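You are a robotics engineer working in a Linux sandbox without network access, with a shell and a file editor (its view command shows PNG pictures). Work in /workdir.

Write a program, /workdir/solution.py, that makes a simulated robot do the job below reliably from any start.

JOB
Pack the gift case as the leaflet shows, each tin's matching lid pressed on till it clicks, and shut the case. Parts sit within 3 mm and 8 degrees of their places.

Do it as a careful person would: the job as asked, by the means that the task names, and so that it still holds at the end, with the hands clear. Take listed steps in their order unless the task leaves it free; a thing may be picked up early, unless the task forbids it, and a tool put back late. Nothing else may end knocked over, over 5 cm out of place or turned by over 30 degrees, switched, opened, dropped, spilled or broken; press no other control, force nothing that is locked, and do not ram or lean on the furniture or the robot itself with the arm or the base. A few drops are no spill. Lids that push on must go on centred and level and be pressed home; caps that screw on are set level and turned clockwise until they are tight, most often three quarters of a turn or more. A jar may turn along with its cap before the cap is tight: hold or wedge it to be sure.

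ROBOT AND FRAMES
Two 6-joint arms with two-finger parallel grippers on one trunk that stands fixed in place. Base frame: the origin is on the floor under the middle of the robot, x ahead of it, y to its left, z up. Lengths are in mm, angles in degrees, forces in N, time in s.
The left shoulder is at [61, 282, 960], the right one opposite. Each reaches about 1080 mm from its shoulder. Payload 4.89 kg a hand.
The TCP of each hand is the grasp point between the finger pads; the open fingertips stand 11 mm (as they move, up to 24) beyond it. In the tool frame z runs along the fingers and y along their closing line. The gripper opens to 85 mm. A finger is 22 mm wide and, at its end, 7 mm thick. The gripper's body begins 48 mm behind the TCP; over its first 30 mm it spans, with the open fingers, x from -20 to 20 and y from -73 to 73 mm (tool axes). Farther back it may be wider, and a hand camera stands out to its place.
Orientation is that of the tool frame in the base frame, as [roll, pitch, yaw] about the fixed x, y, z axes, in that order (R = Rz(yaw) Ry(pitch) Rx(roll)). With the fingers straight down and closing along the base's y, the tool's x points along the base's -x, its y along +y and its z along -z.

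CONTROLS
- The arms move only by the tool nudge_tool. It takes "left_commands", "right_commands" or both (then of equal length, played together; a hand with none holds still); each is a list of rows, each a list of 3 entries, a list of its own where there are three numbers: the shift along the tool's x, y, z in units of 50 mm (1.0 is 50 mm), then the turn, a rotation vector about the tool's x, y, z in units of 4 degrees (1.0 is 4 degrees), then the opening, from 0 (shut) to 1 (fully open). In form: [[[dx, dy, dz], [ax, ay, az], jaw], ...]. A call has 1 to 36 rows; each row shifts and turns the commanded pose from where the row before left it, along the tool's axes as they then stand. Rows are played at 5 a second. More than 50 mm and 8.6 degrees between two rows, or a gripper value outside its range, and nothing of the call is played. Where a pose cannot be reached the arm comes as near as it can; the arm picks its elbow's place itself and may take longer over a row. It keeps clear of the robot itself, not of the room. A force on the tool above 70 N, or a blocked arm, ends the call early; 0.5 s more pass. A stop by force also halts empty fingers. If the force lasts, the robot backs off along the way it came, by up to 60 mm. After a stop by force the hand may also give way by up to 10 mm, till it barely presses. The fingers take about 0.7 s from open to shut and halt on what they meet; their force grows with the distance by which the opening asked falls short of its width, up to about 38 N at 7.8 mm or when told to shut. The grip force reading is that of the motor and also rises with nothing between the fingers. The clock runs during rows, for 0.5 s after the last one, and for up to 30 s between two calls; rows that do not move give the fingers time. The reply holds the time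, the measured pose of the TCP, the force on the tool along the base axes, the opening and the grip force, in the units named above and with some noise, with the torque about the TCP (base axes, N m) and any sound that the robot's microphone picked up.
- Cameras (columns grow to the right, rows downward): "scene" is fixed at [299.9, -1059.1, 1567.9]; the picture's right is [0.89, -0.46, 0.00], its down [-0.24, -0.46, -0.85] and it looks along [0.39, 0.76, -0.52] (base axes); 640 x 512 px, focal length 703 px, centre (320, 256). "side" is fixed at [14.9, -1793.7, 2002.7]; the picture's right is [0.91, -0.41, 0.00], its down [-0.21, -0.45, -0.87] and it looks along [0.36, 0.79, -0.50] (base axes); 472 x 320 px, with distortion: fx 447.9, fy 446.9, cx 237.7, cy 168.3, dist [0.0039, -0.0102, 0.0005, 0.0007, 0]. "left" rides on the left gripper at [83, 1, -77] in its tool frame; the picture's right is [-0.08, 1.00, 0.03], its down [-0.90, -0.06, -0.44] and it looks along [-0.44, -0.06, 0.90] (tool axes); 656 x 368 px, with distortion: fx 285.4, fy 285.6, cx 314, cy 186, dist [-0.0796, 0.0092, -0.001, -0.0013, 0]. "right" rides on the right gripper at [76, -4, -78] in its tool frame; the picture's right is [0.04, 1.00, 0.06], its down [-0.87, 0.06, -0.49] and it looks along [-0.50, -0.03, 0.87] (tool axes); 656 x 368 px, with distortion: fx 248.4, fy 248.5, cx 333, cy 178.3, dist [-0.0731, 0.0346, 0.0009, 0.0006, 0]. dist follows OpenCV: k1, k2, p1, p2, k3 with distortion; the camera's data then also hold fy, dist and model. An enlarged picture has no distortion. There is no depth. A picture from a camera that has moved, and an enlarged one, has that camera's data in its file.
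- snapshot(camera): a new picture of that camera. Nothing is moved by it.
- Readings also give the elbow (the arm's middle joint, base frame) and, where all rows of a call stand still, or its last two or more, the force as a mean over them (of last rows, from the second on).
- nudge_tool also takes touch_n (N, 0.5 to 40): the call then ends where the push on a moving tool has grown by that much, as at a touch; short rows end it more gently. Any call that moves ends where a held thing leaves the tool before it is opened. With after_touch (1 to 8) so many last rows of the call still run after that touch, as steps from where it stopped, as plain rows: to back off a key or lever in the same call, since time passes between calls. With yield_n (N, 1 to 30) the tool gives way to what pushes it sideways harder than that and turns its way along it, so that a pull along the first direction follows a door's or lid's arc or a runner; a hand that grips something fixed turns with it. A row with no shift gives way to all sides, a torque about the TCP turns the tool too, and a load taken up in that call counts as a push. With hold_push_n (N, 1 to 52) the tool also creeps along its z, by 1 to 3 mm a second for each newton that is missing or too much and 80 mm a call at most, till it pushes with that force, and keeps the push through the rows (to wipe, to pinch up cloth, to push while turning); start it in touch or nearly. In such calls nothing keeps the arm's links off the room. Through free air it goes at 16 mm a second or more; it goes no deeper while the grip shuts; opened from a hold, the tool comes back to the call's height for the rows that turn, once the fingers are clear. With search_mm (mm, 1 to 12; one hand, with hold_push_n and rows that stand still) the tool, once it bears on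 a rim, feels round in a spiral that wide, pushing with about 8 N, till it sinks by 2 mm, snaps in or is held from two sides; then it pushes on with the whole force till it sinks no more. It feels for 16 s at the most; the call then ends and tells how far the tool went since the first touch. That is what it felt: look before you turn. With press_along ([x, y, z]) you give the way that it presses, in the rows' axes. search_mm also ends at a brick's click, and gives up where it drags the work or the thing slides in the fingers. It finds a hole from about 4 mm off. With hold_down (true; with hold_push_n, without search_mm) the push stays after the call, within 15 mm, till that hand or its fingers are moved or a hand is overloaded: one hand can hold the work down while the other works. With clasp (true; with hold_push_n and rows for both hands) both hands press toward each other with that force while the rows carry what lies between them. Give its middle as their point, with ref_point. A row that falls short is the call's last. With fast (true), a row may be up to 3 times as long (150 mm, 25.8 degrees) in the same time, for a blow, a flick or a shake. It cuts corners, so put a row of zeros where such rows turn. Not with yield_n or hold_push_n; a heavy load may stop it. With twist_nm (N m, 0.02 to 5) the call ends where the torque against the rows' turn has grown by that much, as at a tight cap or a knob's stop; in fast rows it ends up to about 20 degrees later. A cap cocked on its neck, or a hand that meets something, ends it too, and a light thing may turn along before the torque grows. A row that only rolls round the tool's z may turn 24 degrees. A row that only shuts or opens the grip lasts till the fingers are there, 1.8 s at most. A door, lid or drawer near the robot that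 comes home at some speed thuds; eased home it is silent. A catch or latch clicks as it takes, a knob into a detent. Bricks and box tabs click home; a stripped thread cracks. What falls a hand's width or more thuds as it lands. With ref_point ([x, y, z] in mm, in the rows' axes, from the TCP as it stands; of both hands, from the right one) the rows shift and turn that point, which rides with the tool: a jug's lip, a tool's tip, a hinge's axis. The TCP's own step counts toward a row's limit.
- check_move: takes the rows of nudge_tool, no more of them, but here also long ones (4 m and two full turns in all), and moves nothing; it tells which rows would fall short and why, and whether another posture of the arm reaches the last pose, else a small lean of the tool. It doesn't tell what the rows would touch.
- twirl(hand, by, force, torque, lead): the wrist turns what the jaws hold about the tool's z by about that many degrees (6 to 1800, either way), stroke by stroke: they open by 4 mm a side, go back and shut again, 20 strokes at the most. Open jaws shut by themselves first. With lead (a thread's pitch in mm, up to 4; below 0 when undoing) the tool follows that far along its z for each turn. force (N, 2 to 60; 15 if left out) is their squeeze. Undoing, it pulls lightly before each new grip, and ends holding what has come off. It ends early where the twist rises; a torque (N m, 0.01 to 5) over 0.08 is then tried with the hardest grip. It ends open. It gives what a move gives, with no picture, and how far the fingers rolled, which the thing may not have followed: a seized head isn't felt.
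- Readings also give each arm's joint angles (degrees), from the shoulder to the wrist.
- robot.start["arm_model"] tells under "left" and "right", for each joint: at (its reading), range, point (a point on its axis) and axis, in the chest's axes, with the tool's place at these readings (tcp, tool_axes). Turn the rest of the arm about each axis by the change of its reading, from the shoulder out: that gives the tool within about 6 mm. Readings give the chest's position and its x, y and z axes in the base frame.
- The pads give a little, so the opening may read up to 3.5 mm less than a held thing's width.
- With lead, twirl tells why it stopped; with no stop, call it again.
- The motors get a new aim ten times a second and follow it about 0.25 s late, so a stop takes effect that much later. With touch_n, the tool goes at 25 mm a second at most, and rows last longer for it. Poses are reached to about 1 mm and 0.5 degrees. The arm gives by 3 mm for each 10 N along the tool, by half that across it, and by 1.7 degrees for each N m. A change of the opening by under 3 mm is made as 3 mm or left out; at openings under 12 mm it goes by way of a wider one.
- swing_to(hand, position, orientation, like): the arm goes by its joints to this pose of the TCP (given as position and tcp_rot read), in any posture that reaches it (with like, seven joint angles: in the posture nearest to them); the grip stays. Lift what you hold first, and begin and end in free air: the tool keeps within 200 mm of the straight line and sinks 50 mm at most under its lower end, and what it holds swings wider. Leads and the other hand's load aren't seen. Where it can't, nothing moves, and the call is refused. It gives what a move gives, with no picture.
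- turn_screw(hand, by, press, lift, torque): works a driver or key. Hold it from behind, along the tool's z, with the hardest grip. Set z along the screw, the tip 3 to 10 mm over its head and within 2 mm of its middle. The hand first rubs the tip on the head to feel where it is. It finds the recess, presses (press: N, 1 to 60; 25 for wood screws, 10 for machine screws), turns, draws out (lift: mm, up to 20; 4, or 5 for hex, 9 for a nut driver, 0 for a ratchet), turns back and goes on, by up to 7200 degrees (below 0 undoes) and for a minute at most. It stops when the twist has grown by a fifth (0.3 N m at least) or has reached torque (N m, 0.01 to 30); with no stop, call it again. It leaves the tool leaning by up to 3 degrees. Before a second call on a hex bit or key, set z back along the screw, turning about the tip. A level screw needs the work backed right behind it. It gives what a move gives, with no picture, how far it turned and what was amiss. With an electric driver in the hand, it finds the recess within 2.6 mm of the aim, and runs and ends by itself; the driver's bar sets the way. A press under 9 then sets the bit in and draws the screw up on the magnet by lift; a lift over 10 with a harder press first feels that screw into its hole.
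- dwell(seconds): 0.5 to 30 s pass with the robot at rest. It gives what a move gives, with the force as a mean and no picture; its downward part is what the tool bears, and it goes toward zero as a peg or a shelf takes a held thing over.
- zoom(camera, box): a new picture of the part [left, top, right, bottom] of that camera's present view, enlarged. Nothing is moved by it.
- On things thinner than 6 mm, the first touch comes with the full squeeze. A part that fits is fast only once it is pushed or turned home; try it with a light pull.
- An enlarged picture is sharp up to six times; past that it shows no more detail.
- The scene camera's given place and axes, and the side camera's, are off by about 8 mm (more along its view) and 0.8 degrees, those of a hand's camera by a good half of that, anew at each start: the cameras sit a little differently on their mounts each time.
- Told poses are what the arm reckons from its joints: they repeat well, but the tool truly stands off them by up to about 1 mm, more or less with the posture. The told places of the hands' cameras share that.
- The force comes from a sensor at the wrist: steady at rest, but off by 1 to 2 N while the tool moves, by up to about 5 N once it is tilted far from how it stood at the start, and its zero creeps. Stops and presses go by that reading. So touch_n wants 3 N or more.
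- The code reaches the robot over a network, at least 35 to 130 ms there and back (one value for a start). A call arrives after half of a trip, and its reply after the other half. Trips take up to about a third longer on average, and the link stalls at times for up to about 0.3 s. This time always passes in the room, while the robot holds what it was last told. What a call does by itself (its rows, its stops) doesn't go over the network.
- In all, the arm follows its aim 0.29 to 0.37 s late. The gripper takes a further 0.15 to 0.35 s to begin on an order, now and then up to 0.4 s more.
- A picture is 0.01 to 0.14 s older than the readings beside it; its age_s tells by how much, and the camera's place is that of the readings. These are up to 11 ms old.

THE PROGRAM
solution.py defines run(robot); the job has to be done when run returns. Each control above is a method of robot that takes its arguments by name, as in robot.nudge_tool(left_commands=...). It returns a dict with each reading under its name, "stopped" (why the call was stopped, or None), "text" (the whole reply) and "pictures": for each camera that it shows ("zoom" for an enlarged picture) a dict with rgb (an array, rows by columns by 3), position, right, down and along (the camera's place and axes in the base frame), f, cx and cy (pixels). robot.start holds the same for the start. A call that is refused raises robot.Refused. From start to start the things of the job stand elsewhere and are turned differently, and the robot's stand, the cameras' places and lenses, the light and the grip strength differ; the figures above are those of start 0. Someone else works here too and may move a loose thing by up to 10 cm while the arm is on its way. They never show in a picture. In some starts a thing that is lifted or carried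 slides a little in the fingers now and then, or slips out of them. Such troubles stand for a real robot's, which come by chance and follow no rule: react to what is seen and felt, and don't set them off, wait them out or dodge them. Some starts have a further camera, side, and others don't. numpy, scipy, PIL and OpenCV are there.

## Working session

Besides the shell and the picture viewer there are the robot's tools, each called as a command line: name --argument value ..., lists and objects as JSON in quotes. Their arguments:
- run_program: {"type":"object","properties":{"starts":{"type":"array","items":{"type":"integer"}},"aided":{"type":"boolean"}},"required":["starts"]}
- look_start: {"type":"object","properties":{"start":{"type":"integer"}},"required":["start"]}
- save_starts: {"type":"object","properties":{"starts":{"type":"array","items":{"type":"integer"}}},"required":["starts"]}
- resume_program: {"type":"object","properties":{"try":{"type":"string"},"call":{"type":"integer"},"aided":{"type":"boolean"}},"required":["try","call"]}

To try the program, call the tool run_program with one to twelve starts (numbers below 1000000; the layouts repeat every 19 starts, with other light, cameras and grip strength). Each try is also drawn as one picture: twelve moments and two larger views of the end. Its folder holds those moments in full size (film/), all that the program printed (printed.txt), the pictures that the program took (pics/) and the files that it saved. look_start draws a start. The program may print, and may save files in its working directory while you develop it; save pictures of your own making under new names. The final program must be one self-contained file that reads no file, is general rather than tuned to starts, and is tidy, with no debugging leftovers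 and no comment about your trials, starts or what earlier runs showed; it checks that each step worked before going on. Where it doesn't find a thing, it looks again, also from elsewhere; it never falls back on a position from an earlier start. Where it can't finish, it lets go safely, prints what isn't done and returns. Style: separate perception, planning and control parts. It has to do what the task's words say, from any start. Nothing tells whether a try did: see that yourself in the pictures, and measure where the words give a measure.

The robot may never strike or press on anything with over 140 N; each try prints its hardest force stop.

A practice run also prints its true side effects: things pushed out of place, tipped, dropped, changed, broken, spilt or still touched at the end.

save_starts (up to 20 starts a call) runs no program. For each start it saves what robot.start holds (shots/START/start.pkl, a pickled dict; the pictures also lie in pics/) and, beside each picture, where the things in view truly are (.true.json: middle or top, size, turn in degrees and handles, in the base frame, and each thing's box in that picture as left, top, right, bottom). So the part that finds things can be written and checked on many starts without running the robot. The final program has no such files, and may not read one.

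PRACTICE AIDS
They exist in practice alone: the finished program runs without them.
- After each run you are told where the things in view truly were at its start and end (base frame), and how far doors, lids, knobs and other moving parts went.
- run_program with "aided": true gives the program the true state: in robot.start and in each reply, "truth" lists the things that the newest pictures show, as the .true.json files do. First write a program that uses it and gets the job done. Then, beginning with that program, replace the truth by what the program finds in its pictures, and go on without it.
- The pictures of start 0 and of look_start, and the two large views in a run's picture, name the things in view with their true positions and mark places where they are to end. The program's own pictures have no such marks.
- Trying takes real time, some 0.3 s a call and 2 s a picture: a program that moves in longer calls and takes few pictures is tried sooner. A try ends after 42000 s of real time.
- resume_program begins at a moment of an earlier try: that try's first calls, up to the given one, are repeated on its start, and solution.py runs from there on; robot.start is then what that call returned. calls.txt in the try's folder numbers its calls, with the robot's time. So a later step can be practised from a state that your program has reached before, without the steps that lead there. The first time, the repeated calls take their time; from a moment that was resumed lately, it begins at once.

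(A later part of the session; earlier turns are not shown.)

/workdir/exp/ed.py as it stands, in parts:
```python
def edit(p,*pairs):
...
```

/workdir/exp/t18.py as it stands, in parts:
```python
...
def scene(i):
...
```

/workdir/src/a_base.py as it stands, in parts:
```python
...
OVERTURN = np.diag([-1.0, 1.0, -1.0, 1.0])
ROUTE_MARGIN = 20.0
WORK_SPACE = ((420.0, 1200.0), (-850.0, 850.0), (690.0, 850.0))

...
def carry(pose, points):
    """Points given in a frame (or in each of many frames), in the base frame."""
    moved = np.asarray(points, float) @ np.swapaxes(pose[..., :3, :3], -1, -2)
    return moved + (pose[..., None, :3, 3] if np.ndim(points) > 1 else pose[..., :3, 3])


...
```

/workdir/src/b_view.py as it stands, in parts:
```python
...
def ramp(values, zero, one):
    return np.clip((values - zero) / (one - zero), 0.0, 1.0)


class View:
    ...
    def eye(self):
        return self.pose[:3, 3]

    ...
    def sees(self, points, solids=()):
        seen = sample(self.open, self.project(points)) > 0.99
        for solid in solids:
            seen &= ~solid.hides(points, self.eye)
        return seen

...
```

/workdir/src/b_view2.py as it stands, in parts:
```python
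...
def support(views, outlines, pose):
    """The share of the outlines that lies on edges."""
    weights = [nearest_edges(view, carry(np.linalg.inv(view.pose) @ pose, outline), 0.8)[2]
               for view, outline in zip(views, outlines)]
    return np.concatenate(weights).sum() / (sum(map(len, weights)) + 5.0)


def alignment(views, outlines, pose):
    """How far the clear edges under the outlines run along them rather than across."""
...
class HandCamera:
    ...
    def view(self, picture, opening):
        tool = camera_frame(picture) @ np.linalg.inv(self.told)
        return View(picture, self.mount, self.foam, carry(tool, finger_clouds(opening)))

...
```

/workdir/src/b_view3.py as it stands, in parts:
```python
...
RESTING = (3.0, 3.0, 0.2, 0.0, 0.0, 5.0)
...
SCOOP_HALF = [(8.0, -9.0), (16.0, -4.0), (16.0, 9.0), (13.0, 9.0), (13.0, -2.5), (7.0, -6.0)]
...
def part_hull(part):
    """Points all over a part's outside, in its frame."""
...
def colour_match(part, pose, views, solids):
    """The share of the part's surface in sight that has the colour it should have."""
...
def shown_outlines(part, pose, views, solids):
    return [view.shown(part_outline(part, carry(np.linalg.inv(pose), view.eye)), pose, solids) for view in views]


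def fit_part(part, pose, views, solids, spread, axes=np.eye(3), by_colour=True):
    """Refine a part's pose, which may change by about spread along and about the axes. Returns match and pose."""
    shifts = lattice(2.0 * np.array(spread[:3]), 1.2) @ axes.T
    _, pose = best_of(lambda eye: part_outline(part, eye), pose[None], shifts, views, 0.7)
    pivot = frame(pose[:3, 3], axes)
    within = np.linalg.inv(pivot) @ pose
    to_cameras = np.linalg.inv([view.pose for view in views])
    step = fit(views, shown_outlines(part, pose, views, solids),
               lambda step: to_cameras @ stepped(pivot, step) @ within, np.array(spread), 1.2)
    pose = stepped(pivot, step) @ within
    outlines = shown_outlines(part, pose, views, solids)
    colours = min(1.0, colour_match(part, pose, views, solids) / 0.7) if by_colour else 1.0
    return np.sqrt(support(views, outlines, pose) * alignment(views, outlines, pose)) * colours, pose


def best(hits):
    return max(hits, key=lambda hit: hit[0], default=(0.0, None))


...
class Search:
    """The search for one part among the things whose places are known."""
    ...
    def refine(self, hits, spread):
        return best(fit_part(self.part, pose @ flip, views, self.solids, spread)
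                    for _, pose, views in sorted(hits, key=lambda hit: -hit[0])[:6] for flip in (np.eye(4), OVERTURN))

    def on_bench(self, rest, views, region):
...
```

```bash
cd /workdir && cat src/e_job.py; cat exp/wrap.py
```

```text
# =============================================================================
# The job
# =============================================================================

SIDES = {"left": 1.0, "right": -1.0}
HIGH = 1080.0
PARKING = (450.0, 480.0, 0.0)
# Places to look from, as x, y on the arm's own side, and tilt.
OVERVIEW = [(540.0, 450.0, 0.0), (790.0, 450.0, 0.0), (790.0, 150.0, 0.0), (540.0, 150.0, 0.0)]
OUTLOOK = [(720.0, 620.0, 25.0), (720.0, 350.0, 25.0), (720.0, 40.0, 25.0)]
FAR_LOOK, CLOSE_LOOK = 320.0, 215.0
PUSHES = (22.0, 36.0, 52.0)
DRAG_PUSH, TIPPING_PUSH = 5.0, 7.0
MOST_STEPS, MOST_DEAD_ENDS = 16, 3


@contextmanager
def noting(subject):
    """Tell of trouble and go on."""
    try:
        yield
    except Trouble as trouble:
        print(f"{subject}: {trouble}.")


def high_pose(side, x, y, tilt):
    return frame([x, y * SIDES[side], HIGH], tool_rotation(0.0, tilt))


class Job:
    """Both arms at the bench."""

    def __init__(self, robot):
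        self.arms = {side: Arm(robot, side) for side in SIDES}
        self.models = {side: arm.model for side, arm in self.arms.items()}
        self.bench = None
        self.steps = Counter()
        self.is_shut = False

    # Moving and looking

    def rise(self, arm):
        way = plan_rise(arm.model, self.bench, arm.pose, arm.balls(), arm.load)
        if way[2] > 4.0:
            arm.move(shifted(arm.pose, way))

    def travel(self, arm, pose):
        if apart(arm.pose, pose) < 3.0 and np.abs(arm.pose - pose)[:3, :3].max() < 0.03:
            return
        way = [pose]
        if self.bench:
            self.rise(arm)
            way = route(arm.model, arm.pose, pose, arm.balls(), self.bench.surroundings())
        if not way:
            raise Trouble("the arm has no free way")
        arm.move(*way)

    def park(self, arm):
        self.travel(arm, high_pose(arm.side, *PARKING))

    def go(self, arm, pose, opening):
        """Take one empty hand to a pose, with the other out of its way."""
        for other in self.arms.values():
            if other is not arm:
                self.park(other)
        arm.set_opening(opening)
        self.travel(arm, pose)

    def pictures_from(self, arm, places):
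        pictures = []
        for place in places:
            self.go(arm, high_pose(arm.side, *place), FULL_OPENING)
            pictures.append(arm.picture())
        return pictures

    def views_from(self, places):
        return [arm.camera.view(picture, arm.opening)
                for arm in self.arms.values() for picture in self.pictures_from(arm, places)]

    def views_of(self, point, part=None):
        """Two views of a point by the nearer arm; if a part is thought to be there, close ones that show its ends."""
        for arm in sorted(self.arms.values(), key=lambda arm: np.linalg.norm(point - arm.model.base)):
            distance, lean = (CLOSE_LOOK, 10.0) if part else (FAR_LOOK, -5.0)
            headings = heading_of(point - arm.model.base) + np.array([-45.0, 45.0])
            if part and abs(part.pose[2, 2]) < 0.5:
                lean, headings = 20.0, heading_of(part.pose[:3, 2]) + np.array([0.0, 180.0])
            views = []
            for heading in headings:
                pose = plan_look(arm.model, self.bench, point, distance, heading, lean)
                if pose is not None:
                    self.go(arm, pose, FULL_OPENING)
                    views.append(arm.look_closely(point, part.size.max() / 2 + 35.0) if part else arm.look())
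            if views:
                return views
        return []

    # Finding things

    def survey(self):
        """Find the case, read the leaflet and find the parts, which are listed in the leaflet's order of steps."""
        for arm in self.arms.values():
            arm.move(frame([*arm.pose[:2, 3], HIGH], FINGERS_DOWN))
        case, views = self.measure_case()
        match, reading = read_leaflet(views, case.table)
        if match < 0.6:
            views += self.views_from(OUTLOOK)
            match, reading = read_leaflet(views, case.table)
        if match < 0.3:
            raise Trouble("the leaflet could not be read")
        pockets, sheet = reading
        parts = [Part(kind, colour, case.scale, pockets[colour]) for kind in ("tin", "lid") for colour in COLOURS]
        parts += [Part("scoop", "wooden", case.scale, SLOT), Part("timer", "wooden", case.scale, TIMER_POCKET),
                  Part("infuser", "steel", case.scale, pockets["steel"])]
        bench = self.bench = Bench(case, sheet, parts)
        for part in sorted(parts, key=lambda part: (part.colour == "white", part.colour not in INKS)):
            match, pose = Search(part, bench).on_bench(np.eye(3), views, WORK_SPACE)
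            if match > FOUND:
                part.pose = pose if pose[2, 2] > 0.0 else pose @ OVERTURN
        for part in parts:
            if part.pose is None:
                self.find(part, views)
        corners = carry(case.pose, rectangle(CASE_SIZE * case.scale, 0.0)[:, 0])
        places = np.vstack([corners, *(part.pose[:3, 3] for part in parts if part.pose is not None)])
        bench.extent = cv2.convexHull(places[:, :2].astype(np.float32))

    def measure_case(self):
        """Find the case, and with it how the cameras sit and see. Returns the case and the views."""
        pictures = {arm: [] for arm in self.arms.values()}
        for places in (OVERVIEW, OUTLOOK):
            views = {}
            for arm in pictures:
                pictures[arm] += self.pictures_from(arm, places)
                arm.camera.find_pads(pictures[arm], arm.opening)
                views[arm] = [arm.camera.view(picture, arm.opening) for picture in pictures[arm]]
            all_views = sum(views.values(), [])
            case = find_case(all_views)
            if calibrate(case, [arm.camera for arm in views], all_views) > 0.6:
                case.cover_angle = cover_angle(case, all_views)
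                for arm in views:
                    arm.camera.find_foam(case, views[arm])
                return case, all_views
        raise Trouble("the case was not found")

    def find(self, part, views=None):
        """Look for a part where it last was, then all over; every find is checked from close by."""
        last, part.pose = part.pose, None
        looks = [lambda: self.views_of(last[:3, 3])] * (last is not None)
        looks += [lambda: views or self.views_from(OVERVIEW), lambda: self.views_from(OUTLOOK),
                  lambda: self.views_of(self.bench.case.at(0.0, 0.75 * CASE_SIZE[1], 0.0)[:3, 3])]
        search, finds = Search(part, self.bench), []
        for look, enough in zip(looks, np.linspace(CERTAIN, FOUND, len(looks))):
            wide = look()
            for _ in range(2 * bool(wide)):
                match, pose = search.anywhere(wide)
                if match < 0.5 * FOUND:
                    break
                finds.append(self.inspect(search, pose))
                if best(finds)[0] > CERTAIN:
                    break
            if best(finds)[0] > enough:
                part.pose = best(finds)[1]
                return

    def inspect(self, search, guess):
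        """The match and the pose of a sought part from close views of a guess."""
        part = search.part
        part.pose = guess
        try:
            views = self.views_of(guess[:3, 3], part)
        finally:
            part.pose = None
        match, pose = search.anywhere(views, guess[:2, 3:] + [-20.0, 20.0]) if views else best([])
        search.ruled_out.append(guess)
        return match, pose if pose is None else right_way_up(part, pose, views, search.solids)

    def check_part(self, arm, part, spread=RESTING):
        """See that a part is where it is thought to be, unless it is hidden, and note just where."""
        view, screens = arm.look(), self.bench.screens(part)
        if view.sees(carry(part.pose, part_hull(part)), screens).mean() > 0.25:
            match, pose = fit_part(part, part.pose, [view], screens, spread, by_colour=False)
            if match < PRESENT:
                raise Trouble("it is not where it should be")
            part.pose = pose

    def check_case(self, views, solids=(), reach=0.0, turn=0.0):
        """See that the case is where it is thought to be, or within reach and turn of that, and note just where."""
        match, pose = refit_case(self.bench, views, solids)
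        if match < 0.5 and reach:
            match, pose = best([(match, pose), refit_case(self.bench, views, solids, reach, turn)])
        if match < 0.35:
            raise Trouble("the case is not where it should be")
        self.bench.move_case(pose)

    def review(self):
        """Look over the case; what no longer sits in it is to be packed again."""
        bench = self.bench
        views = self.views_of(bench.case.pose[:3, 3]) or self.views_from(OVERVIEW)
        self.check_case(views, reach=130.0, turn=40.0)
        uppermost = {part.pocket: part for part in bench.parts if part.packed}
        for part in uppermost.values():
            match, part.pose = fit_part(part, part.pose, views, bench.screens(part), RESTING, by_colour=False)
            if match < PRESENT or not bench.case.seats(part):
                self.find(part)
                part.packed = part.pose is not None and bench.case.seats(part)

    # Handling things

    def take(self, part, plan):
        arm, pick = self.arms[plan.side], plan.pick
        grasp = np.linalg.inv(part.pose) @ pick.tool
        self.go(arm, pick.hover, pick.opening)
        self.check_part(arm, part)
        tool = part.pose @ grasp
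        arm.settle(shifted(tool, pick.way), 1.5)
        arm.feel(tool)
        self.check_part(arm, part, UNMOVED)
        if apart(arm.pose, tool) > 3.5:
            raise Trouble("the fingers did not come down round it")
        held = np.linalg.inv(plan.hold)
        held[::2, 3] = (np.linalg.inv(arm.pose) @ part.pose)[::2, 3]
        arm.grip(part, np.linalg.inv(held))
        return arm

    def bring(self, arm, goal):
        """Carry the load to just under a pose in free air."""
        hover = shifted(arm.pose, plan_rise(arm.model, self.bench, arm.pose, arm.balls(), arm.load))
        poses = plan_carry(arm.model, self.bench, arm.load, arm.balls(), arm.pose, hover, goal)
        if poses is None:
            raise Trouble("the arm has no free way")
        arm.move(*poses)

    def fit_in(self, arm):
        """Carry the load over its seat, line it up by sight, lower it until it rests and let go."""
        bench, part = self.bench, arm.load
        depth = {"lid": 10.0, "scoop": SLOT_DEPTH}.get(part.kind, POCKET_DEPTH) * part.scale
        misses = 0
        for _ in range(5):
            raised = shifted(bench.case.seat(part), 3.0 * UP)
            place = access(arm.model, bench, part, alike(part, raised), arm.hold)
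            if not place or misses == 2:
                break
            self.bring(arm, place.hover)
            turn, view = np.linalg.inv(raised) @ place.tool @ np.linalg.inv(arm.hold), arm.look()
            match, hold = measure_hold(part, arm.pose, arm.hold, view)
            if match < PRESENT:
                raise Trouble("it hangs askew in the fingers")
            arm.hold = hold
            self.check_case([view], [Solid(arm.pose @ np.linalg.inv(hold), part.size + 3.0, part.is_round)])
            tool = bench.case.seat(part) @ turn @ hold
            if np.linalg.norm((tool - arm.pose)[:2, 3]) > 4.0 or angle_between(tool[:3, 2], arm.pose[:3, 2]) > 4.0:
                continue
            if arm.insert(tool, depth):
                arm.release()
                part.pose = shifted(bench.case.seat(part), UP * LID_PLAY * (part.kind == "lid"))
                arm.move(shifted(arm.pose, place.way))
                return self.check_part(arm, part)
            arm.move(shifted(arm.pose, UP * (tool[2, 3] + depth + CARRY_GAP - arm.pose[2, 3])))
            misses += 1
        raise Trouble("it does not go into its place")

    def let_down(self, arm):
        """Lower the load until it rests and let go. A lid on its edge is first tipped toward its open side."""
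        part = arm.load
        pose = arm.pose @ np.linalg.inv(arm.hold)
        arm.feel(shifted(arm.pose, UP * (self.bench.case.table + part.half_height(pose) - pose[2, 3] - 6.0)), 3.0)
        if part.kind == "lid" and abs(pose[2, 2]) < 0.5:
            arm.push_down(TIPPING_PUSH, -TIPPING * pose[:3, 2] * [1.0, 1.0, 0.0])
        arm.release()
        self.rise(arm)

    def withdraw(self):
        """After a mishap: set down what is held and take the hands up into free air."""
        for arm in self.arms.values():
            with noting("Carrying aside"):
                place = arm.load and plan_rest(arm.model, self.bench, arm.load, arm.hold)
                if place:
                    self.bring(arm, place.hover)
            with noting("Letting go"):
                if arm.load:
                    self.let_down(arm)
            with noting("Backing out"):
                self.rise(arm)

    def touch(self, stroke):
        """Set shut fingertips on the stroke's first point. Returns the arm."""
        if not stroke:
            raise DeadEnd("no hand can get at it")
        arm = self.arms[stroke.side]
        self.go(arm, stroke.tools[0], 0.0)
        if not (arm.feel(shifted(stroke.tools[1], 4.0 * UP)) or arm.feel(shifted(stroke.tools[1], -6.0 * UP), 2.0)):
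            raise Trouble("the fingers did not meet it")
        return arm

    def press(self, point, height, solids, sound):
        """Come down on a point from a height and press ever harder until the sound is heard."""
        present = {side: arm.pose for side, arm in self.arms.items()}
        stroke = plan_touch(self.models, self.bench, point, [UP * height, np.zeros(3)], solids, present)
        arm = self.touch(stroke)
        is_down = apart(arm.pose, stroke.tools[1]) < 7.0
        for force in PUSHES:
            if is_down and not self.heard(sound):
                arm.push_down(force)
        arm.move(stroke.tools[0])
        if not (is_down and self.heard(sound)):
            raise Trouble("it does not click home")

    def heard(self, sound):
        return any(sound in arm.sounds for arm in self.arms.values())

    def drag(self, part):
        """Draw a part that no grip can get at into the open with a fingertip."""
        stroke = plan_drag(self.models, self.bench, part, {side: arm.pose for side, arm in self.arms.items()})
        arm = self.touch(stroke)
        shift = (stroke.tools[2] - stroke.tools[1])[:3, 3]
        arm.push_down(DRAG_PUSH, shift)
        part.pose = shifted(part.pose, shift)
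        self.rise(arm)
        self.find(part)

    # The steps of the job

    def advance(self, part):
        """Take a part one step on: to a better spot on the bench, to its seat, or home if it is a lid."""
        bench = self.bench
        if part.pose is None:
            self.find(part)
        if part.pose is None:
            raise DeadEnd("it is not to be found")
        if bench.case.seats(part):
            if part.kind == "lid":
                top = carry(part.pose, UP * part.size[2] / 2)
                self.press(top, 25.0, [*bench.uprights(), *bench.others(part)], "snap")
            part.packed = True
            return
        packing = plan_packing(self.models, bench, part)
        plan = packing or plan_relay(self.models, bench, part)
        if not plan:
            return self.drag(part)
        for arm in self.arms.values():
            arm.sounds = ""
        arm = self.take(part, plan)
        if packing:
            return self.fit_in(arm)
        self.bring(arm, plan.place.hover)
        self.let_down(arm)
        self.check_part(arm, part)

    def pack(self, part):
        """Work on a part until it is packed or there is no getting on. After a mishap it is looked for anew."""
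        while not part.packed and self.steps[part] < MOST_STEPS:
            self.steps[part] += 1
            try:
                self.advance(part)
            except Trouble as trouble:
                print(f"The {part}: {trouble}.")
                self.withdraw()
                if isinstance(trouble, DeadEnd):
                    return
                with noting(f"Looking for the {part}"):
                    self.find(part)
                    self.review()

    def shut(self):
        """Lead the cover down and press it until its catch takes."""
        case = self.bench.case
        stroke = plan_shutting(self.models, self.bench)
        if not stroke:
            raise Trouble("it is out of reach")
        arm = self.arms[stroke.side]
        self.go(arm, stroke.tools[0], FULL_OPENING)
        if arm.feel(stroke.tools[1]):
            arm.move(stroke.tools[0])
            raise Trouble("the fingers met something on their way")
        arm.play(list(stroke.tools[2:]))
        case.cover_angle = 0.0
        self.press(case.at(0.0, 24.0 - CASE_SIZE[1] / 2, COVER_DEPTH)[:3, 3], 70.0, [self.bench.sheet], "click")
        self.is_shut = True

    def do(self):
        self.survey()
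        parts = self.bench.parts
        for _ in range(MOST_DEAD_ENDS):
            for part in parts:
                if part.kind != "lid" or any(tin.packed and tin.pocket == part.pocket for tin in parts):
                    self.pack(part)
            self.review()
            if all(part.packed for part in parts):
                return self.shut()

    def undone(self):
        parts = [f"the {part} is not packed" for part in self.bench.parts if not part.packed] if self.bench else ["nothing is packed"]
        return parts + ["the case is not shut"] * (not self.is_shut)


def run(robot):
    job = Job(robot)
    with noting("The job"):
        job.do()
    if job.bench:
        job.withdraw()
    for arm in job.arms.values():
        with noting("Parking"):
            job.park(arm)
    print("Not done: " + "; ".join(job.undone()) + "." if job.undone() else "The case is packed and shut.")


# ---- dev logging (not part of the solution)
import pickle as _pk, time as _time, functools as _ft
np.set_printoptions(precision=1, suppress=True, linewidth=200)
_LOG = []; _EV = []; _S = dict(npic=0, ncall=0, job=None, truth=None)
def _log(*a): _LOG.append('%d/%d ' % (_S['ncall'], _S['npic']) + ' '.join('%.2f' % x if isinstance(x, float) else str(x) for x in a))
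def _d(a, b):
    s = np.linalg.inv(a) @ b
    return np.r_[s[:3, 3], Rotation.from_matrix(s[:3, :3]).as_rotvec(degrees=True)]
def _after(owner, name, fn):
    old = owner[name] if isinstance(owner, dict) else getattr(owner, name)
    def new(*a, **k):
        r = old(*a, **k); fn(r, *a, **k); return r
    owner.__setitem__(name, new) if isinstance(owner, dict) else setattr(owner, name, new)
def _before(owner, name, fn):
    old = getattr(owner, name)
    def new(*a, **k):
        fn(*a, **k); return old(*a, **k)
    setattr(owner, name, new)
class _Robot:
    def __init__(self, r): self.r = r; self.start = r.start; self.Refused = r.Refused
    def zoom(self, camera, box): return self.snapshot(camera, box)
    def snapshot(self, camera, box=None):
        r = self.r.zoom(camera=camera, box=box) if box else self.r.snapshot(camera=camera); _S['truth'] = r.get('truth'); _S['npic'] += 1; _S['ncall'] += 1
        job = _S['job']; arm = job.arms[camera]
        _EV.append(_pk.dumps(dict(call=_S['ncall'], box=box, tag=_S.get('tag'), side=camera, tool=arm.pose, opening=arm.opening, truth=r.get('truth'), load=arm.load and str(arm.load), hold=arm.hold,
            mount=arm.camera.mount, foam=arm.camera.foam, told=arm.camera.told, bench=job.bench and dict(case=vars(job.bench.case), sheet=vars(job.bench.sheet), parts=[vars(p) for p in job.bench.parts], extent=job.bench.extent))))
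        return r
    def nudge_tool(self, **k):
        r = self.r.nudge_tool(**k); _S['ncall'] += 1
        side = 'left' if 'left_commands' in k else 'right'; rows = k.pop(side + '_commands')
        _log('   ', side[0], len(rows), *['%s=%s' % (a[:5], b) for a, b in k.items() if a != 'press_along'], np.array(r[side + '_position']), 'F', np.array(r[side + '_wrist_force']), 'w', r[side + '_opening'], (r['stopped'] or '')[:45], r.get('heard', ''))
        return r
_G = globals()
_after(Job, '__init__', lambda r, job, robot: _S.update(job=job))
_after(_G, 'calibrate', lambda r, case, *a: _log('calibrate', float(r), case.pose[:3, 3], case.scale))
_after(_G, 'cover_angle', lambda r, *a: _log('cover', float(r)))
_after(_G, 'read_leaflet', lambda r, *a: _log('leaflet', float(r[0])))
for _n in ('on_bench', 'on_things'): _after(Search, _n, lambda r, s, *a, n=_n: _log(n, s.part, float(r[0]), r[1] is not None and r[1][:3, 3], r[1] is not None and r[1][:3, 2]))
_after(_G, 'measure_hold', lambda r, part, tool, hold, view: _log('hold', part, float(r[0]), np.linalg.inv(r[1])[:3, 3] - np.linalg.inv(hold)[:3, 3], _d(r[1], hold)[3:]))
_after(_G, 'refit_case', lambda r, bench, *a: _log('case', float(r[0]), r[1][:3, 3] - bench.case.pose[:3, 3], '%.2f' % _d(bench.case.pose, r[1])[5]))
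import sys as _sys
_after(_G, 'fit_part', lambda r, part, pose, *a, **k: _sys._getframe(2).f_code.co_name in dir(Job) and _log('seen', _sys._getframe(2).f_code.co_name, part, float(r[0]), r[1][:3, 3] - pose[:3, 3], _d(pose, r[1])[3:]))
_before(Job, 'take', lambda job, part, plan: _log('TAKE', part, plan.side, part.pose[:3, 3], np.array(tool_angles(plan.pick.tool)), 'way', plan.pick.way, 'to', plan.place.tool[:3, 3], 'cost', round(plan.cost)))
class _Abort(BaseException): pass
def _trouble(e, *a):
    _log('TROUBLE', *a); _S['nt'] = _S.get('nt', 0) + 1
    if _S['nt'] > _G.get('_MAXT', 5): raise _Abort()
_before(Trouble, '__init__', _trouble)
for _n in ('review', 'shut', 'drag', 'find', 'withdraw'): _before(Job, _n, lambda job, *a, n=_n: _log(n.upper(), *a[:1]))
_run = run
def run(robot):
    t = _time.time()
    try: _run(_Robot(robot))
    except _Abort: print('dev abort')
    finally:
        open('log.txt', 'w').write('\n'.join(_LOG) + '\n'); _pk.dump(_EV, open('ev.pkl', 'wb'))
        print('calls', _S['ncall'], 'pics', _S['npic'], 'real %.0f cpu %.0f' % (_time.time() - t, _time.process_time()))
```

```bash
cd /workdir && cat exp/t18.py exp/t17.py exp/rd.py exp/t15.py exp/t16.py; cat exp/colA.py; ls runs shots exp
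```

```text
"""show the worst false finds of the survey (all other parts known)"""
from t4 import *
import t9,os
from rd import show
def scene(i):
    L,T,cams=setup(i); V=[l['view'] for l in L if l['tag']=='survey']; W,_=t9.world(i); f='/tmp/cal%d.pkl'%i
    if not os.path.exists(f):
        case=find_case(V); calibrate(case,list(cams.values()),V)
        for h,c in cams.items(): c.find_foam(case,[l['view'] for l in L if l['tag']=='survey' and l['side']==h])
        pickle.dump((vars(case),vars(read_leaflet(V,case.table)[1][1]),{h:(c.mount,c.foam) for h,c in cams.items()}),open(f,'wb'))
    c,sh,m=pickle.load(open(f,'rb')); W.case=Case(**c); W.sheet=Solid(**sh)
    for h in cams: cams[h].mount[:],cams[h].foam[:]=m[h]
    return W,V
if __name__=='__main__':
    out=[]; weak=[]
    for i in range(19):
        W,V=scene(i)
        for p in W.parts:
            if not any(a in str(p) for a in sys.argv[1:]): continue
            S=Search(p,W); m,q=S.on_bench(np.eye(3),V,p.pose[:2,3:]+[-20,20]); S.ruled_out=[shifted(p.pose,d) for d in lattice((15,15,0),15.)]+[p.pose@frame([x,0,0]) for x in range(-60,61,15) if p.kind=='scoop']; f,pose=S.on_bench(np.eye(3),V,WORK_SPACE)
            for lst,val,ps in ((out,f,pose),(weak,m,q)):
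                if ps is None: continue
                v=min([v for v in V if v.sees(ps[None,:3,3])[0]] or V,key=lambda v:np.linalg.norm(v.eye-ps[:3,3]))
                im=crop(v,[carry(ps,shown_outlines(p,ps,[v],S.solids)[0])],ps[:3,3],80,200); cv2.putText(im,'%d %s %.2f/%.2f'%(i,p.kind,val,m),(2,12),0,.45,(0,0,255),1); lst.append((val,im))
    show([im for _,im in sorted(out,key=lambda o:-o[0])[:21]]+[im for _,im in sorted(weak,key=lambda o:o[0])[:7]],7)
"""survey regression: true and best false match for each part"""
from t4 import *
import t9
from collections import defaultdict
M=defaultdict(list); C=[]
for i in range(19):
    L,T,cams=setup(i); V=[l['view'] for l in L if l['tag']=='survey']; W,_=t9.world(i)
    case=find_case(V); s=calibrate(case,list(cams.values()),V)
    C.append(np.r_[case.pose[:3,3]-W.case.pose[:3,3],100*(case.scale/W.case.scale-1),s])
    for h,c in cams.items(): c.find_foam(case,[l['view'] for l in L if l['tag']=='survey' and l['side']==h])
    parts=[replace(p,pose=None,scale=case.scale) for p in W.parts]; b=Bench(case,W.sheet,parts); tp={str(p):p.pose for p in W.parts}
    for p in sorted(parts,key=lambda p:(p.colour=='white',p.colour not in INKS)):
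        S=Search(p,b); m,pose=S.on_bench(np.eye(3),V,WORK_SPACE); S.ruled_out=[shifted(tp[str(p)],d) for d in lattice((15,15,0),15.)]; f=S.on_bench(np.eye(3),V,WORK_SPACE)[0]
        p.pose=pose; d=apart(pose,tp[str(p)]); M[str(p) if p.colour not in INKS else p.kind].append((m,f,m-f,d))
        if d>4: print('WRONG',i,p,m,d)
print('case',np.mean(C,0),np.abs(C).max(0),np.min(C,0)[-1])
for k,v in M.items(): v=np.array(v); print('%-14s true %.2f..%.2f false %.2f..%.2f margin %.2f err %.1f..%.1f'%(k,v[:,0].min(),v[:,0].mean(),v[:,1].mean(),v[:,1].max(),v[:,2].min(),v[:,3].mean(),v[:,3].max()))
"""replay pictures of a logged run"""
from dev import *
import pickle
class Run:
    def __init__(s,name):
        s.d=glob.glob('/workdir/runs/'+name)[0]; s.ev=pickle.load(open(s.d+'/ev.pkl','rb'))
        s.fs=sorted([f for f in glob.glob(s.d+'/pics/*.png') if '/000_' not in f],key=lambda f:int(f.split('/')[-1].split('_')[0]))
    def get(s,n):
        e=pickle.loads(s.ev[n-1]); pic=data.picture(s.fs[n-1]); cam=HandCamera(pic,e['tool']); cam.told=e['told']; cam.mount[:]=e['mount']; cam.foam[:]=e['foam']
        e['view']=cam.view(pic,e['opening']); e['pic']=pic; b=e['bench']
        if b:
            e['bench']=Bench(Case(**b['case']),Solid(**b['sheet']),[Part(**p) for p in b['parts']],b['extent']); e['P']={str(p):p for p in e['bench'].parts}
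        return e
    def lines(s): return open(s.d+'/log.txt').read().split('\n')
def show(ims,cols):
    ims=list(ims); h=max(i.shape[0] for i in ims); w=max(i.shape[1] for i in ims)
    ims=[np.pad(i,((0,h-i.shape[0]),(0,w-i.shape[1]),(0,0))) for i in ims]
    while len(ims)%cols: ims.append(ims[0]*0)
    cv2.imwrite('/workdir/view/m.png',np.vstack([np.hstack(ims[j:j+cols]) for j in range(0,len(ims),cols)]))
if __name__=='__main__':
    r=Run(sys.argv[1]); print(len(r.ev),len(r.fs)); ims=[]
    for n in map(int,sys.argv[3:]):
        im=cv2.imread(r.fs[n-1]); cv2.putText(im,str(n),(5,20),0,.7,(255,0,255),2); ims.append(im)
    show(ims,int(sys.argv[2]))
"""radial and axial edge profiles in zoomed views"""
from rd import *
def al(v,o,pose):
    o=v.shown(o,pose,[])
    if len(o)<3: return 0
    m,_,d=crossing(v.project(carry(pose,o))); return np.sum(sample(v.soft_edges(1),m)[:,:2]*d,1).mean()
for name,ns in (('017_start19',(16,34,44,64,91)),('017_start25',(16,26,46,86,106))):
    r=Run(name)
    for n in ns:
        e=r.get(n); vs=[e['view'],r.get(n+2)['view']]; p=e['P'][e['tag'][1]]; t=min([t for t in e['truth'] if t['name'].endswith(p.kind)],key=lambda t:np.linalg.norm(e['view'].project(np.array(t['centre']))-[328,184]))
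        c=np.array(t['centre']); t0=time.time(); m,pose=Search(p,e['bench']).anywhere(vs,c[:2,None]+[-20,20]); t0=time.time()-t0
        if angle_between(pose[:3,2],p.pose[:3,2] if t['tilt']==90 else UP*np.cos(np.radians(t['tilt'])))>90: pose=pose@OVERTURN
        v=vs[0]; eye=carry(np.linalg.inv(pose),v.eye); S=p.scale
        if t['tilt']==90: prof=[al(v,ring(23,z)[ring(1,0).mean(1)@unit(eye)>.3]*S,pose) for z in np.arange(-23,23.1,.5)]
        else: prof=[al(v,ring(rr,np.sign(eye[2])*PART_SIZE[p.kind][2]/2)*S,pose) for rr in np.arange(18,27,.25)]
        print(n,p,t['tilt'],'%.2f %.1fs'%(m,t0),(pose[:3,3]-c).round(1),''.join(' .23456789'[int(np.clip(x*10,0,9))] for x in prof))
from rd import *
ims=[]
for name,n in (('017_start19',16),('017_start25',106),('017_start19',34)):
    r=Run(name); e=r.get(n); vs=[e['view'],r.get(n+2)['view']]; p=e['P'][e['tag'][1]]; t=min([t for t in e['truth'] if t['name'].endswith(p.kind)],key=lambda t:np.linalg.norm(e['view'].project(np.array(t['centre']))-[328,184]))
    c=np.array(t['centre']); m,pose=Search(p,e['bench']).anywhere(vs,c[:2,None]+[-20,20]); print(m,pose[:3,3]-c)
    for v in vs:
        ims.append(crop(v,[carry(pose,shown_outlines(p,pose,[v],[])[0])],c,50,300))
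    v.rgb=np.dstack([np.linalg.norm(v.clear_edges,axis=2)*255]*3); ims.append(crop(v,[],c,50,300))
show(ims,3)

_MAXT = 40
def _true(part, near):
    name = {'tin': 'gift tin', 'lid': 'gift tin lid', 'infuser': 'tea infuser', 'timer': 'sand timer', 'scoop': 'bamboo scoop'}[part.kind]
    return min([t for t in _S['truth'] if t['name'] == name], key=lambda t: np.linalg.norm(t['centre'] - near), default=None)
def _shoot(job, part):
    _S['tag'] = ('far', str(part)); job.views_of(part.pose[:3, 3], FAR_LOOK)
    t = _true(part, part.pose[:3, 3]); _log('TRUE', part, t and np.array(t['centre']) - part.pose[:3, 3], t and t['tilt'], 'thought', round(angle_between(part.pose[:3, 2], UP)))
    if not t: return False
    point = np.array(t['centre']); look = Arm.look
    def both(arm):
        _S['tag'] = ('close', str(part)); v = look(arm)
        half = np.array([109.0, 61.0]); c = np.clip(v.project(point), half, np.array([656, 368]) - half)
        _S['tag'] = ('zoom', str(part)); arm.robot.zoom(arm.side, [int(x) for x in (*(c - half), *(c + half))])
        return v
    Arm.look = both
    try: job.views_of(point, CLOSE_LOOK)
    finally: Arm.look = look; _S['tag'] = None
    return np.linalg.norm(point - part.pose[:3, 3]) < 7 and abs(t['tilt'] - angle_between(part.pose[:3, 2], UP)) < 10
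def _do(job):
    job.survey(); bench = job.bench; rng = np.random.default_rng(int(bench.case.pose[0, 3] * 100))
    for part in bench.parts:
        for lean in (90.0, 180.0)[:1 if part.kind == 'timer' or (part.kind == 'tin' and part.colour != 'white' and rng.random() < .5) else 2]:
            plan = None; ways = takings(job.models, bench, part, by_foot=lean > 100)
            for spot in sorted(free_spots(bench, part), key=lambda s: np.linalg.norm(s - part.pose[:2, 3]))[:5]:
                ways, unused = itertools.tee(ways)
                plan = plan_transfer(job.models, bench, part, unused, np.concatenate([resting(bench, part, spot, turned('y', s * lean)) for s in (1, -1)]))
                if plan: break
            if not plan: _log('NOPLAN', part, lean); break
            with noting(str(part)):
                job.take(part, plan); job.set_down(job.arms[plan.side], plan.target, False)
            job.withdraw(); ok = False
            with noting('shoot'): ok = _shoot(job, part)
            if not ok: break
    _S['tag'] = ('overview', ''); job.views_from(OVERVIEW)
Job.do = _do
Job.undone = lambda job: []
exp:
a.txt
b.txt
calib.pkl
cam.py
colA.py
collect.py
data.py
dev.py
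e1.py
e2.py
e3.py
e4.py
ed.py
good_016.py
layouts.pkl
lg
lib.py
lint.py
mk
mock.py
mounts.pkl
rd.py
t1.py
t10.py
t11.py
t12.py
t13.py
t14.py
t15.py
t16.py
t17.py
t18.py
t2.py
t3.py
t4.py
t5.py
t6.py
t7.py
t8.py
t9.py
top.py
wrap.py

runs:
002_start1
003_start3
004_start3
005_start3
006_start3
007_start9
008_start0
008_start4
009_start1
009_start10
009_start11
009_start12
009_start13
009_start2
009_start3
009_start5
009_start6
009_start7
009_start8
009_start9
010_start14
010_start15
010_start16
010_start17
010_start18
011_start9
012_start12
012_start2
012_start3
012_start9
013_start12
013_start9
014_start0
015_start0
015_start12
015_start2
016_start0
016_start12
016_start2
017_start19
017_start25

shots:
0
1
10
11
12
13
14
15
16
17
18
19
2
3
4
5
6
7
8
9
```

```bash
cd /workdir/exp && export OMP_NUM_THREADS=1 OPENBLAS_NUM_THREADS=1 && cat ed.py dev.py && python - <<'E'
from ed import edit
edit('src/b_view3.py',
('''def fit_part(part, pose,''','''def share_in_sight(part, pose, views, solids):
    return max(view.sees(carry(pose, part_hull(part)), solids).mean() for view in views)


def fit_part(part, pose,'''),
('''        return best(fit_part(self.part, pose @ flip, views, self.solids, spread)
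                    for _, pose, views in sorted(hits, key=lambda hit: -hit[0])[:6] for flip in (np.eye(4), OVERTURN))
''','''        """The best match and pose that the rough hits lead to; one that is mostly out of sight counts for less."""
        refined = []
        for (_, guess, views), flip in itertools.product(sorted(hits, key=lambda hit: -hit[0])[:6], FLIPS):
            match, pose = fit_part(self.part, guess @ flip, views, self.solids, spread)
            refined.append((match * ramp(share_in_sight(self.part, pose, views, self.solids), 0.0, 0.55), pose))
        return best(refined)
'''))
edit('src/a_base.py',('ROUTE_MARGIN = 20.0\n','FLIPS = (np.eye(4), OVERTURN)\nROUTE_MARGIN = 20.0\n'))
E
time python t18.py scoop white timer infuser
```

```text
def edit(p,*pairs):
    p='/workdir/'+p; s=open(p).read()
    for a,b in pairs:
        if isinstance(a,tuple):
            i=s.index(a[0]); j=s.index(a[1],i) if a[1] else len(s); s=s[:i]+b+s[j:]
        else:
            assert a in s,(p,a); s=s.replace(a,b)
    open(p,'w').write(s)
import sys,glob,time
sys.path[:0]=['/workdir/exp','/workdir']
import data,mont
for _f in sorted(glob.glob('/workdir/src/*.py')): exec(compile(open(_f).read(),_f,'exec'))
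np.set_printoptions(precision=2,suppress=True,linewidth=200)
def true_case(T):
    c=T['case']; return Case(frame([*c['centre'][:2],c['foot_top_z'][1]],turned('z',c['yaw'])),(c['size'][0]+c['size'][1])/408)
def draw(view,outlines,k=2,box=None,col=(0,0,255)):
    im=cv2.resize(np.clip(view.rgb,0,255).astype(np.uint8)[...,::-1],None,fx=k,fy=k,interpolation=cv2.INTER_CUBIC)
    for o in outlines:
        if len(o)==0: continue
        for p in (view.project(o.mean(1) if o.ndim==3 else o)+0.5)*k-0.5:
            if np.abs(p).max()<1e4: cv2.circle(im,tuple(int(x) for x in np.round(p*16)),16,col,-1,cv2.LINE_AA,4)
    return im
def crop(view,outlines,centre,half,size=260):
    uv=view.project(np.asarray(centre,float)); w=view.pixels_per_mm(np.asarray(centre,float))*half; k=size/2/w
    M=np.array([[1/k,0,uv[0]-w],[0,1/k,uv[1]-w]])
    im=cv2.warpAffine(np.clip(view.rgb,0,255).astype(np.uint8)[...,::-1].copy(),M,(size,size),flags=cv2.INTER_CUBIC|cv2.WARP_INVERSE_MAP)
    for o,col in zip(outlines,[(255,0,255),(255,255,0),(0,0,255)]*9):
        if len(o)==0: continue
        for p in (view.project(o.mean(1) if o.ndim==3 else o)-uv+w)*k:
            if np.abs(p).max()<1e4: cv2.circle(im,tuple(int(x) for x in np.round(p*16)),18,col,-1,cv2.LINE_AA,4)
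    return im
real	5m45.188s
user	5m43.301s
sys	0m2.071s
```

View /workdir/view/m.png

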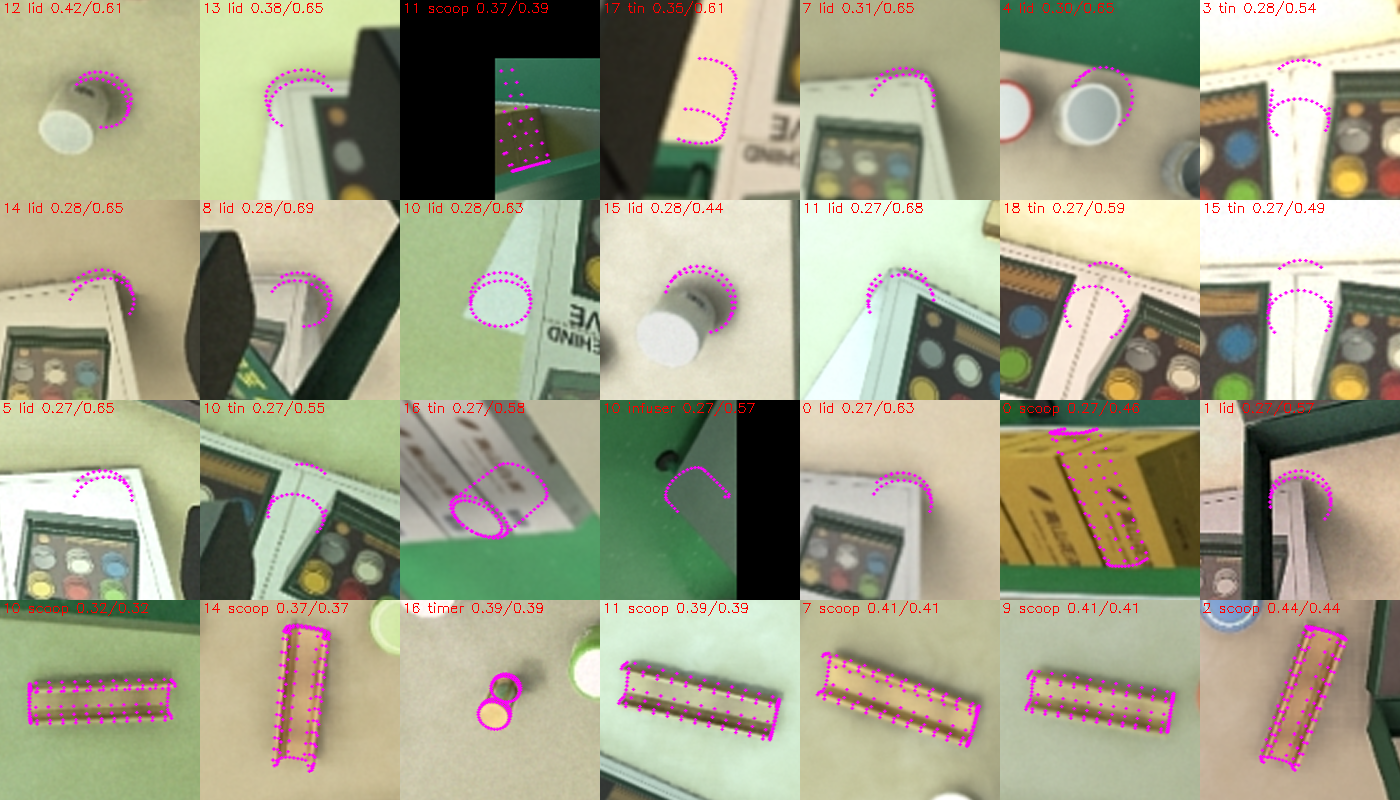

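```bash
cd /workdir/exp && export OMP_NUM_THREADS=1 OPENBLAS_NUM_THREADS=1 && cat > t19.py <<'E'
from t18 import *
A=[]
for i in range(19):
    W,V=scene(i); s=''
    for p in W.parts:
        if p.kind not in ('scoop','timer'): continue
        S=Search(p,W); vs=sorted([v for v in V if v.sees(p.pose[None,:3,3])[0]],key=lambda v:np.linalg.norm(v.eye-p.pose[:3,3]))[:4]
        m,q=fit_part(p,p.pose,vs,S.solids,RESTING); o=shown_outlines(p,q,vs,S.solids)
        s+=' %s m %.2f sup %.2f al %.2f col %.2f |'%(p.kind,m,support(vs,o,q),alignment(vs,o,q),colour_match(p,q,vs,S.solids))
        if p.kind=='scoop':
            row=[]
            for y,z in SCOOP_HALF:
                oo=[x[(np.abs(np.abs(x[:,:,1]).mean(1)/p.scale-y)<.01)&(np.abs(x[:,:,2].mean(1)/p.scale-z)<.01)] for x in o]; n=sum(map(len,oo))
                row.append(alignment(vs,oo,q)*(n+5)/max(n,1))
            oo=[x[np.abs(x[:,:,0].mean(1))/p.scale>59.9] for x in o]; row.append(alignment(vs,oo,q)); A.append(row)
    print(i,s,np.array(row))
print(np.mean(A,0))
E
time python t19.py
```

```text
0  scoop m 0.46 sup 0.49 al 0.43 col 0.84 | timer m 0.55 sup 0.62 al 0.49 col 0.92 | [0.   0.46 0.56 0.54 0.49 0.38 0.32]
1  scoop m 0.51 sup 0.60 al 0.44 col 0.80 | timer m 0.55 sup 0.68 al 0.45 col 0.89 | [0.   0.5  0.56 0.54 0.36 0.41 0.36]
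2  scoop m 0.44 sup 0.51 al 0.38 col 0.71 | timer m 0.51 sup 0.54 al 0.49 col 0.76 | [0.   0.49 0.58 0.5  0.39 0.24 0.25]
3  scoop m 0.48 sup 0.52 al 0.45 col 0.71 | timer m 0.53 sup 0.62 al 0.47 col 0.68 | [0.   0.52 0.58 0.57 0.49 0.3  0.36]
4  scoop m 0.46 sup 0.53 al 0.40 col 0.79 | timer m 0.52 sup 0.58 al 0.47 col 0.89 | [0.   0.48 0.54 0.49 0.35 0.28 0.34]
5  scoop m 0.48 sup 0.56 al 0.42 col 0.87 | timer m 0.48 sup 0.54 al 0.44 col 0.76 | [0.   0.54 0.52 0.5  0.27 0.54 0.3 ]
6  scoop m 0.51 sup 0.60 al 0.43 col 0.84 | timer m 0.51 sup 0.58 al 0.45 col 0.87 | [0.   0.44 0.56 0.57 0.41 0.46 0.29]
7  scoop m 0.41 sup 0.46 al 0.46 col 0.62 | timer m 0.57 sup 0.60 al 0.55 col 0.81 | [0.   0.48 0.64 0.56 0.37 0.54 0.32]
8  scoop m 0.44 sup 0.49 al 0.40 col 0.90 | timer m 0.50 sup 0.59 al 0.42 col 0.86 | [0.   0.32 0.58 0.52 0.41 0.37 0.32]
9  scoop m 0.44 sup 0.44 al 0.44 col 0.87 | timer m 0.55 sup 0.63 al 0.50 col 0.69 | [0.   0.3  0.61 0.56 0.46 0.48 0.28]
10  scoop m 0.33 sup 0.47 al 0.36 col 0.56 | timer m 0.47 sup 0.56 al 0.40 col 0.78 | [0.   0.33 0.59 0.5  0.3  0.33 0.23]
11  scoop m 0.42 sup 0.51 al 0.44 col 0.62 | timer m 0.56 sup 0.59 al 0.53 col 0.88 | [0.   0.21 0.61 0.58 0.3  0.48 0.36]
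12  scoop m 0.47 sup 0.58 al 0.37 col 0.71 | timer m 0.57 sup 0.64 al 0.51 col 0.92 | [0.   0.19 0.53 0.51 0.36 0.44 0.24]
13  scoop m 0.46 sup 0.46 al 0.46 col 0.84 | timer m 0.50 sup 0.56 al 0.45 col 0.92 | [0.   0.62 0.62 0.56 0.42 0.23 0.39]
14  scoop m 0.37 sup 0.55 al 0.40 col 0.55 | timer m 0.52 sup 0.57 al 0.47 col 0.86 | [0.   0.49 0.49 0.49 0.5  0.31 0.32]
15  scoop m 0.48 sup 0.49 al 0.47 col 0.89 | timer m 0.50 sup 0.54 al 0.46 col 0.79 | [0.   0.33 0.62 0.57 0.39 0.48 0.38]
16  scoop m 0.46 sup 0.48 al 0.44 col 0.91 | timer m 0.38 sup 0.56 al 0.45 col 0.53 | [0.   0.27 0.63 0.58 0.36 0.45 0.33]
17  scoop m 0.45 sup 0.49 al 0.41 col 0.82 | timer m 0.45 sup 0.62 al 0.51 col 0.56 | [0.13 0.31 0.58 0.53 0.4  0.35 0.3 ]
18  scoop m 0.49 sup 0.57 al 0.43 col 0.73 | timer m 0.55 sup 0.61 al 0.49 col 0.75 | [0.   0.29 0.58 0.56 0.36 0.56 0.3 ]
[0.01 0.4  0.58 0.54 0.39 0.4  0.31]
real	1m3.717s
user	1m2.432s
sys	0m1.644s
```

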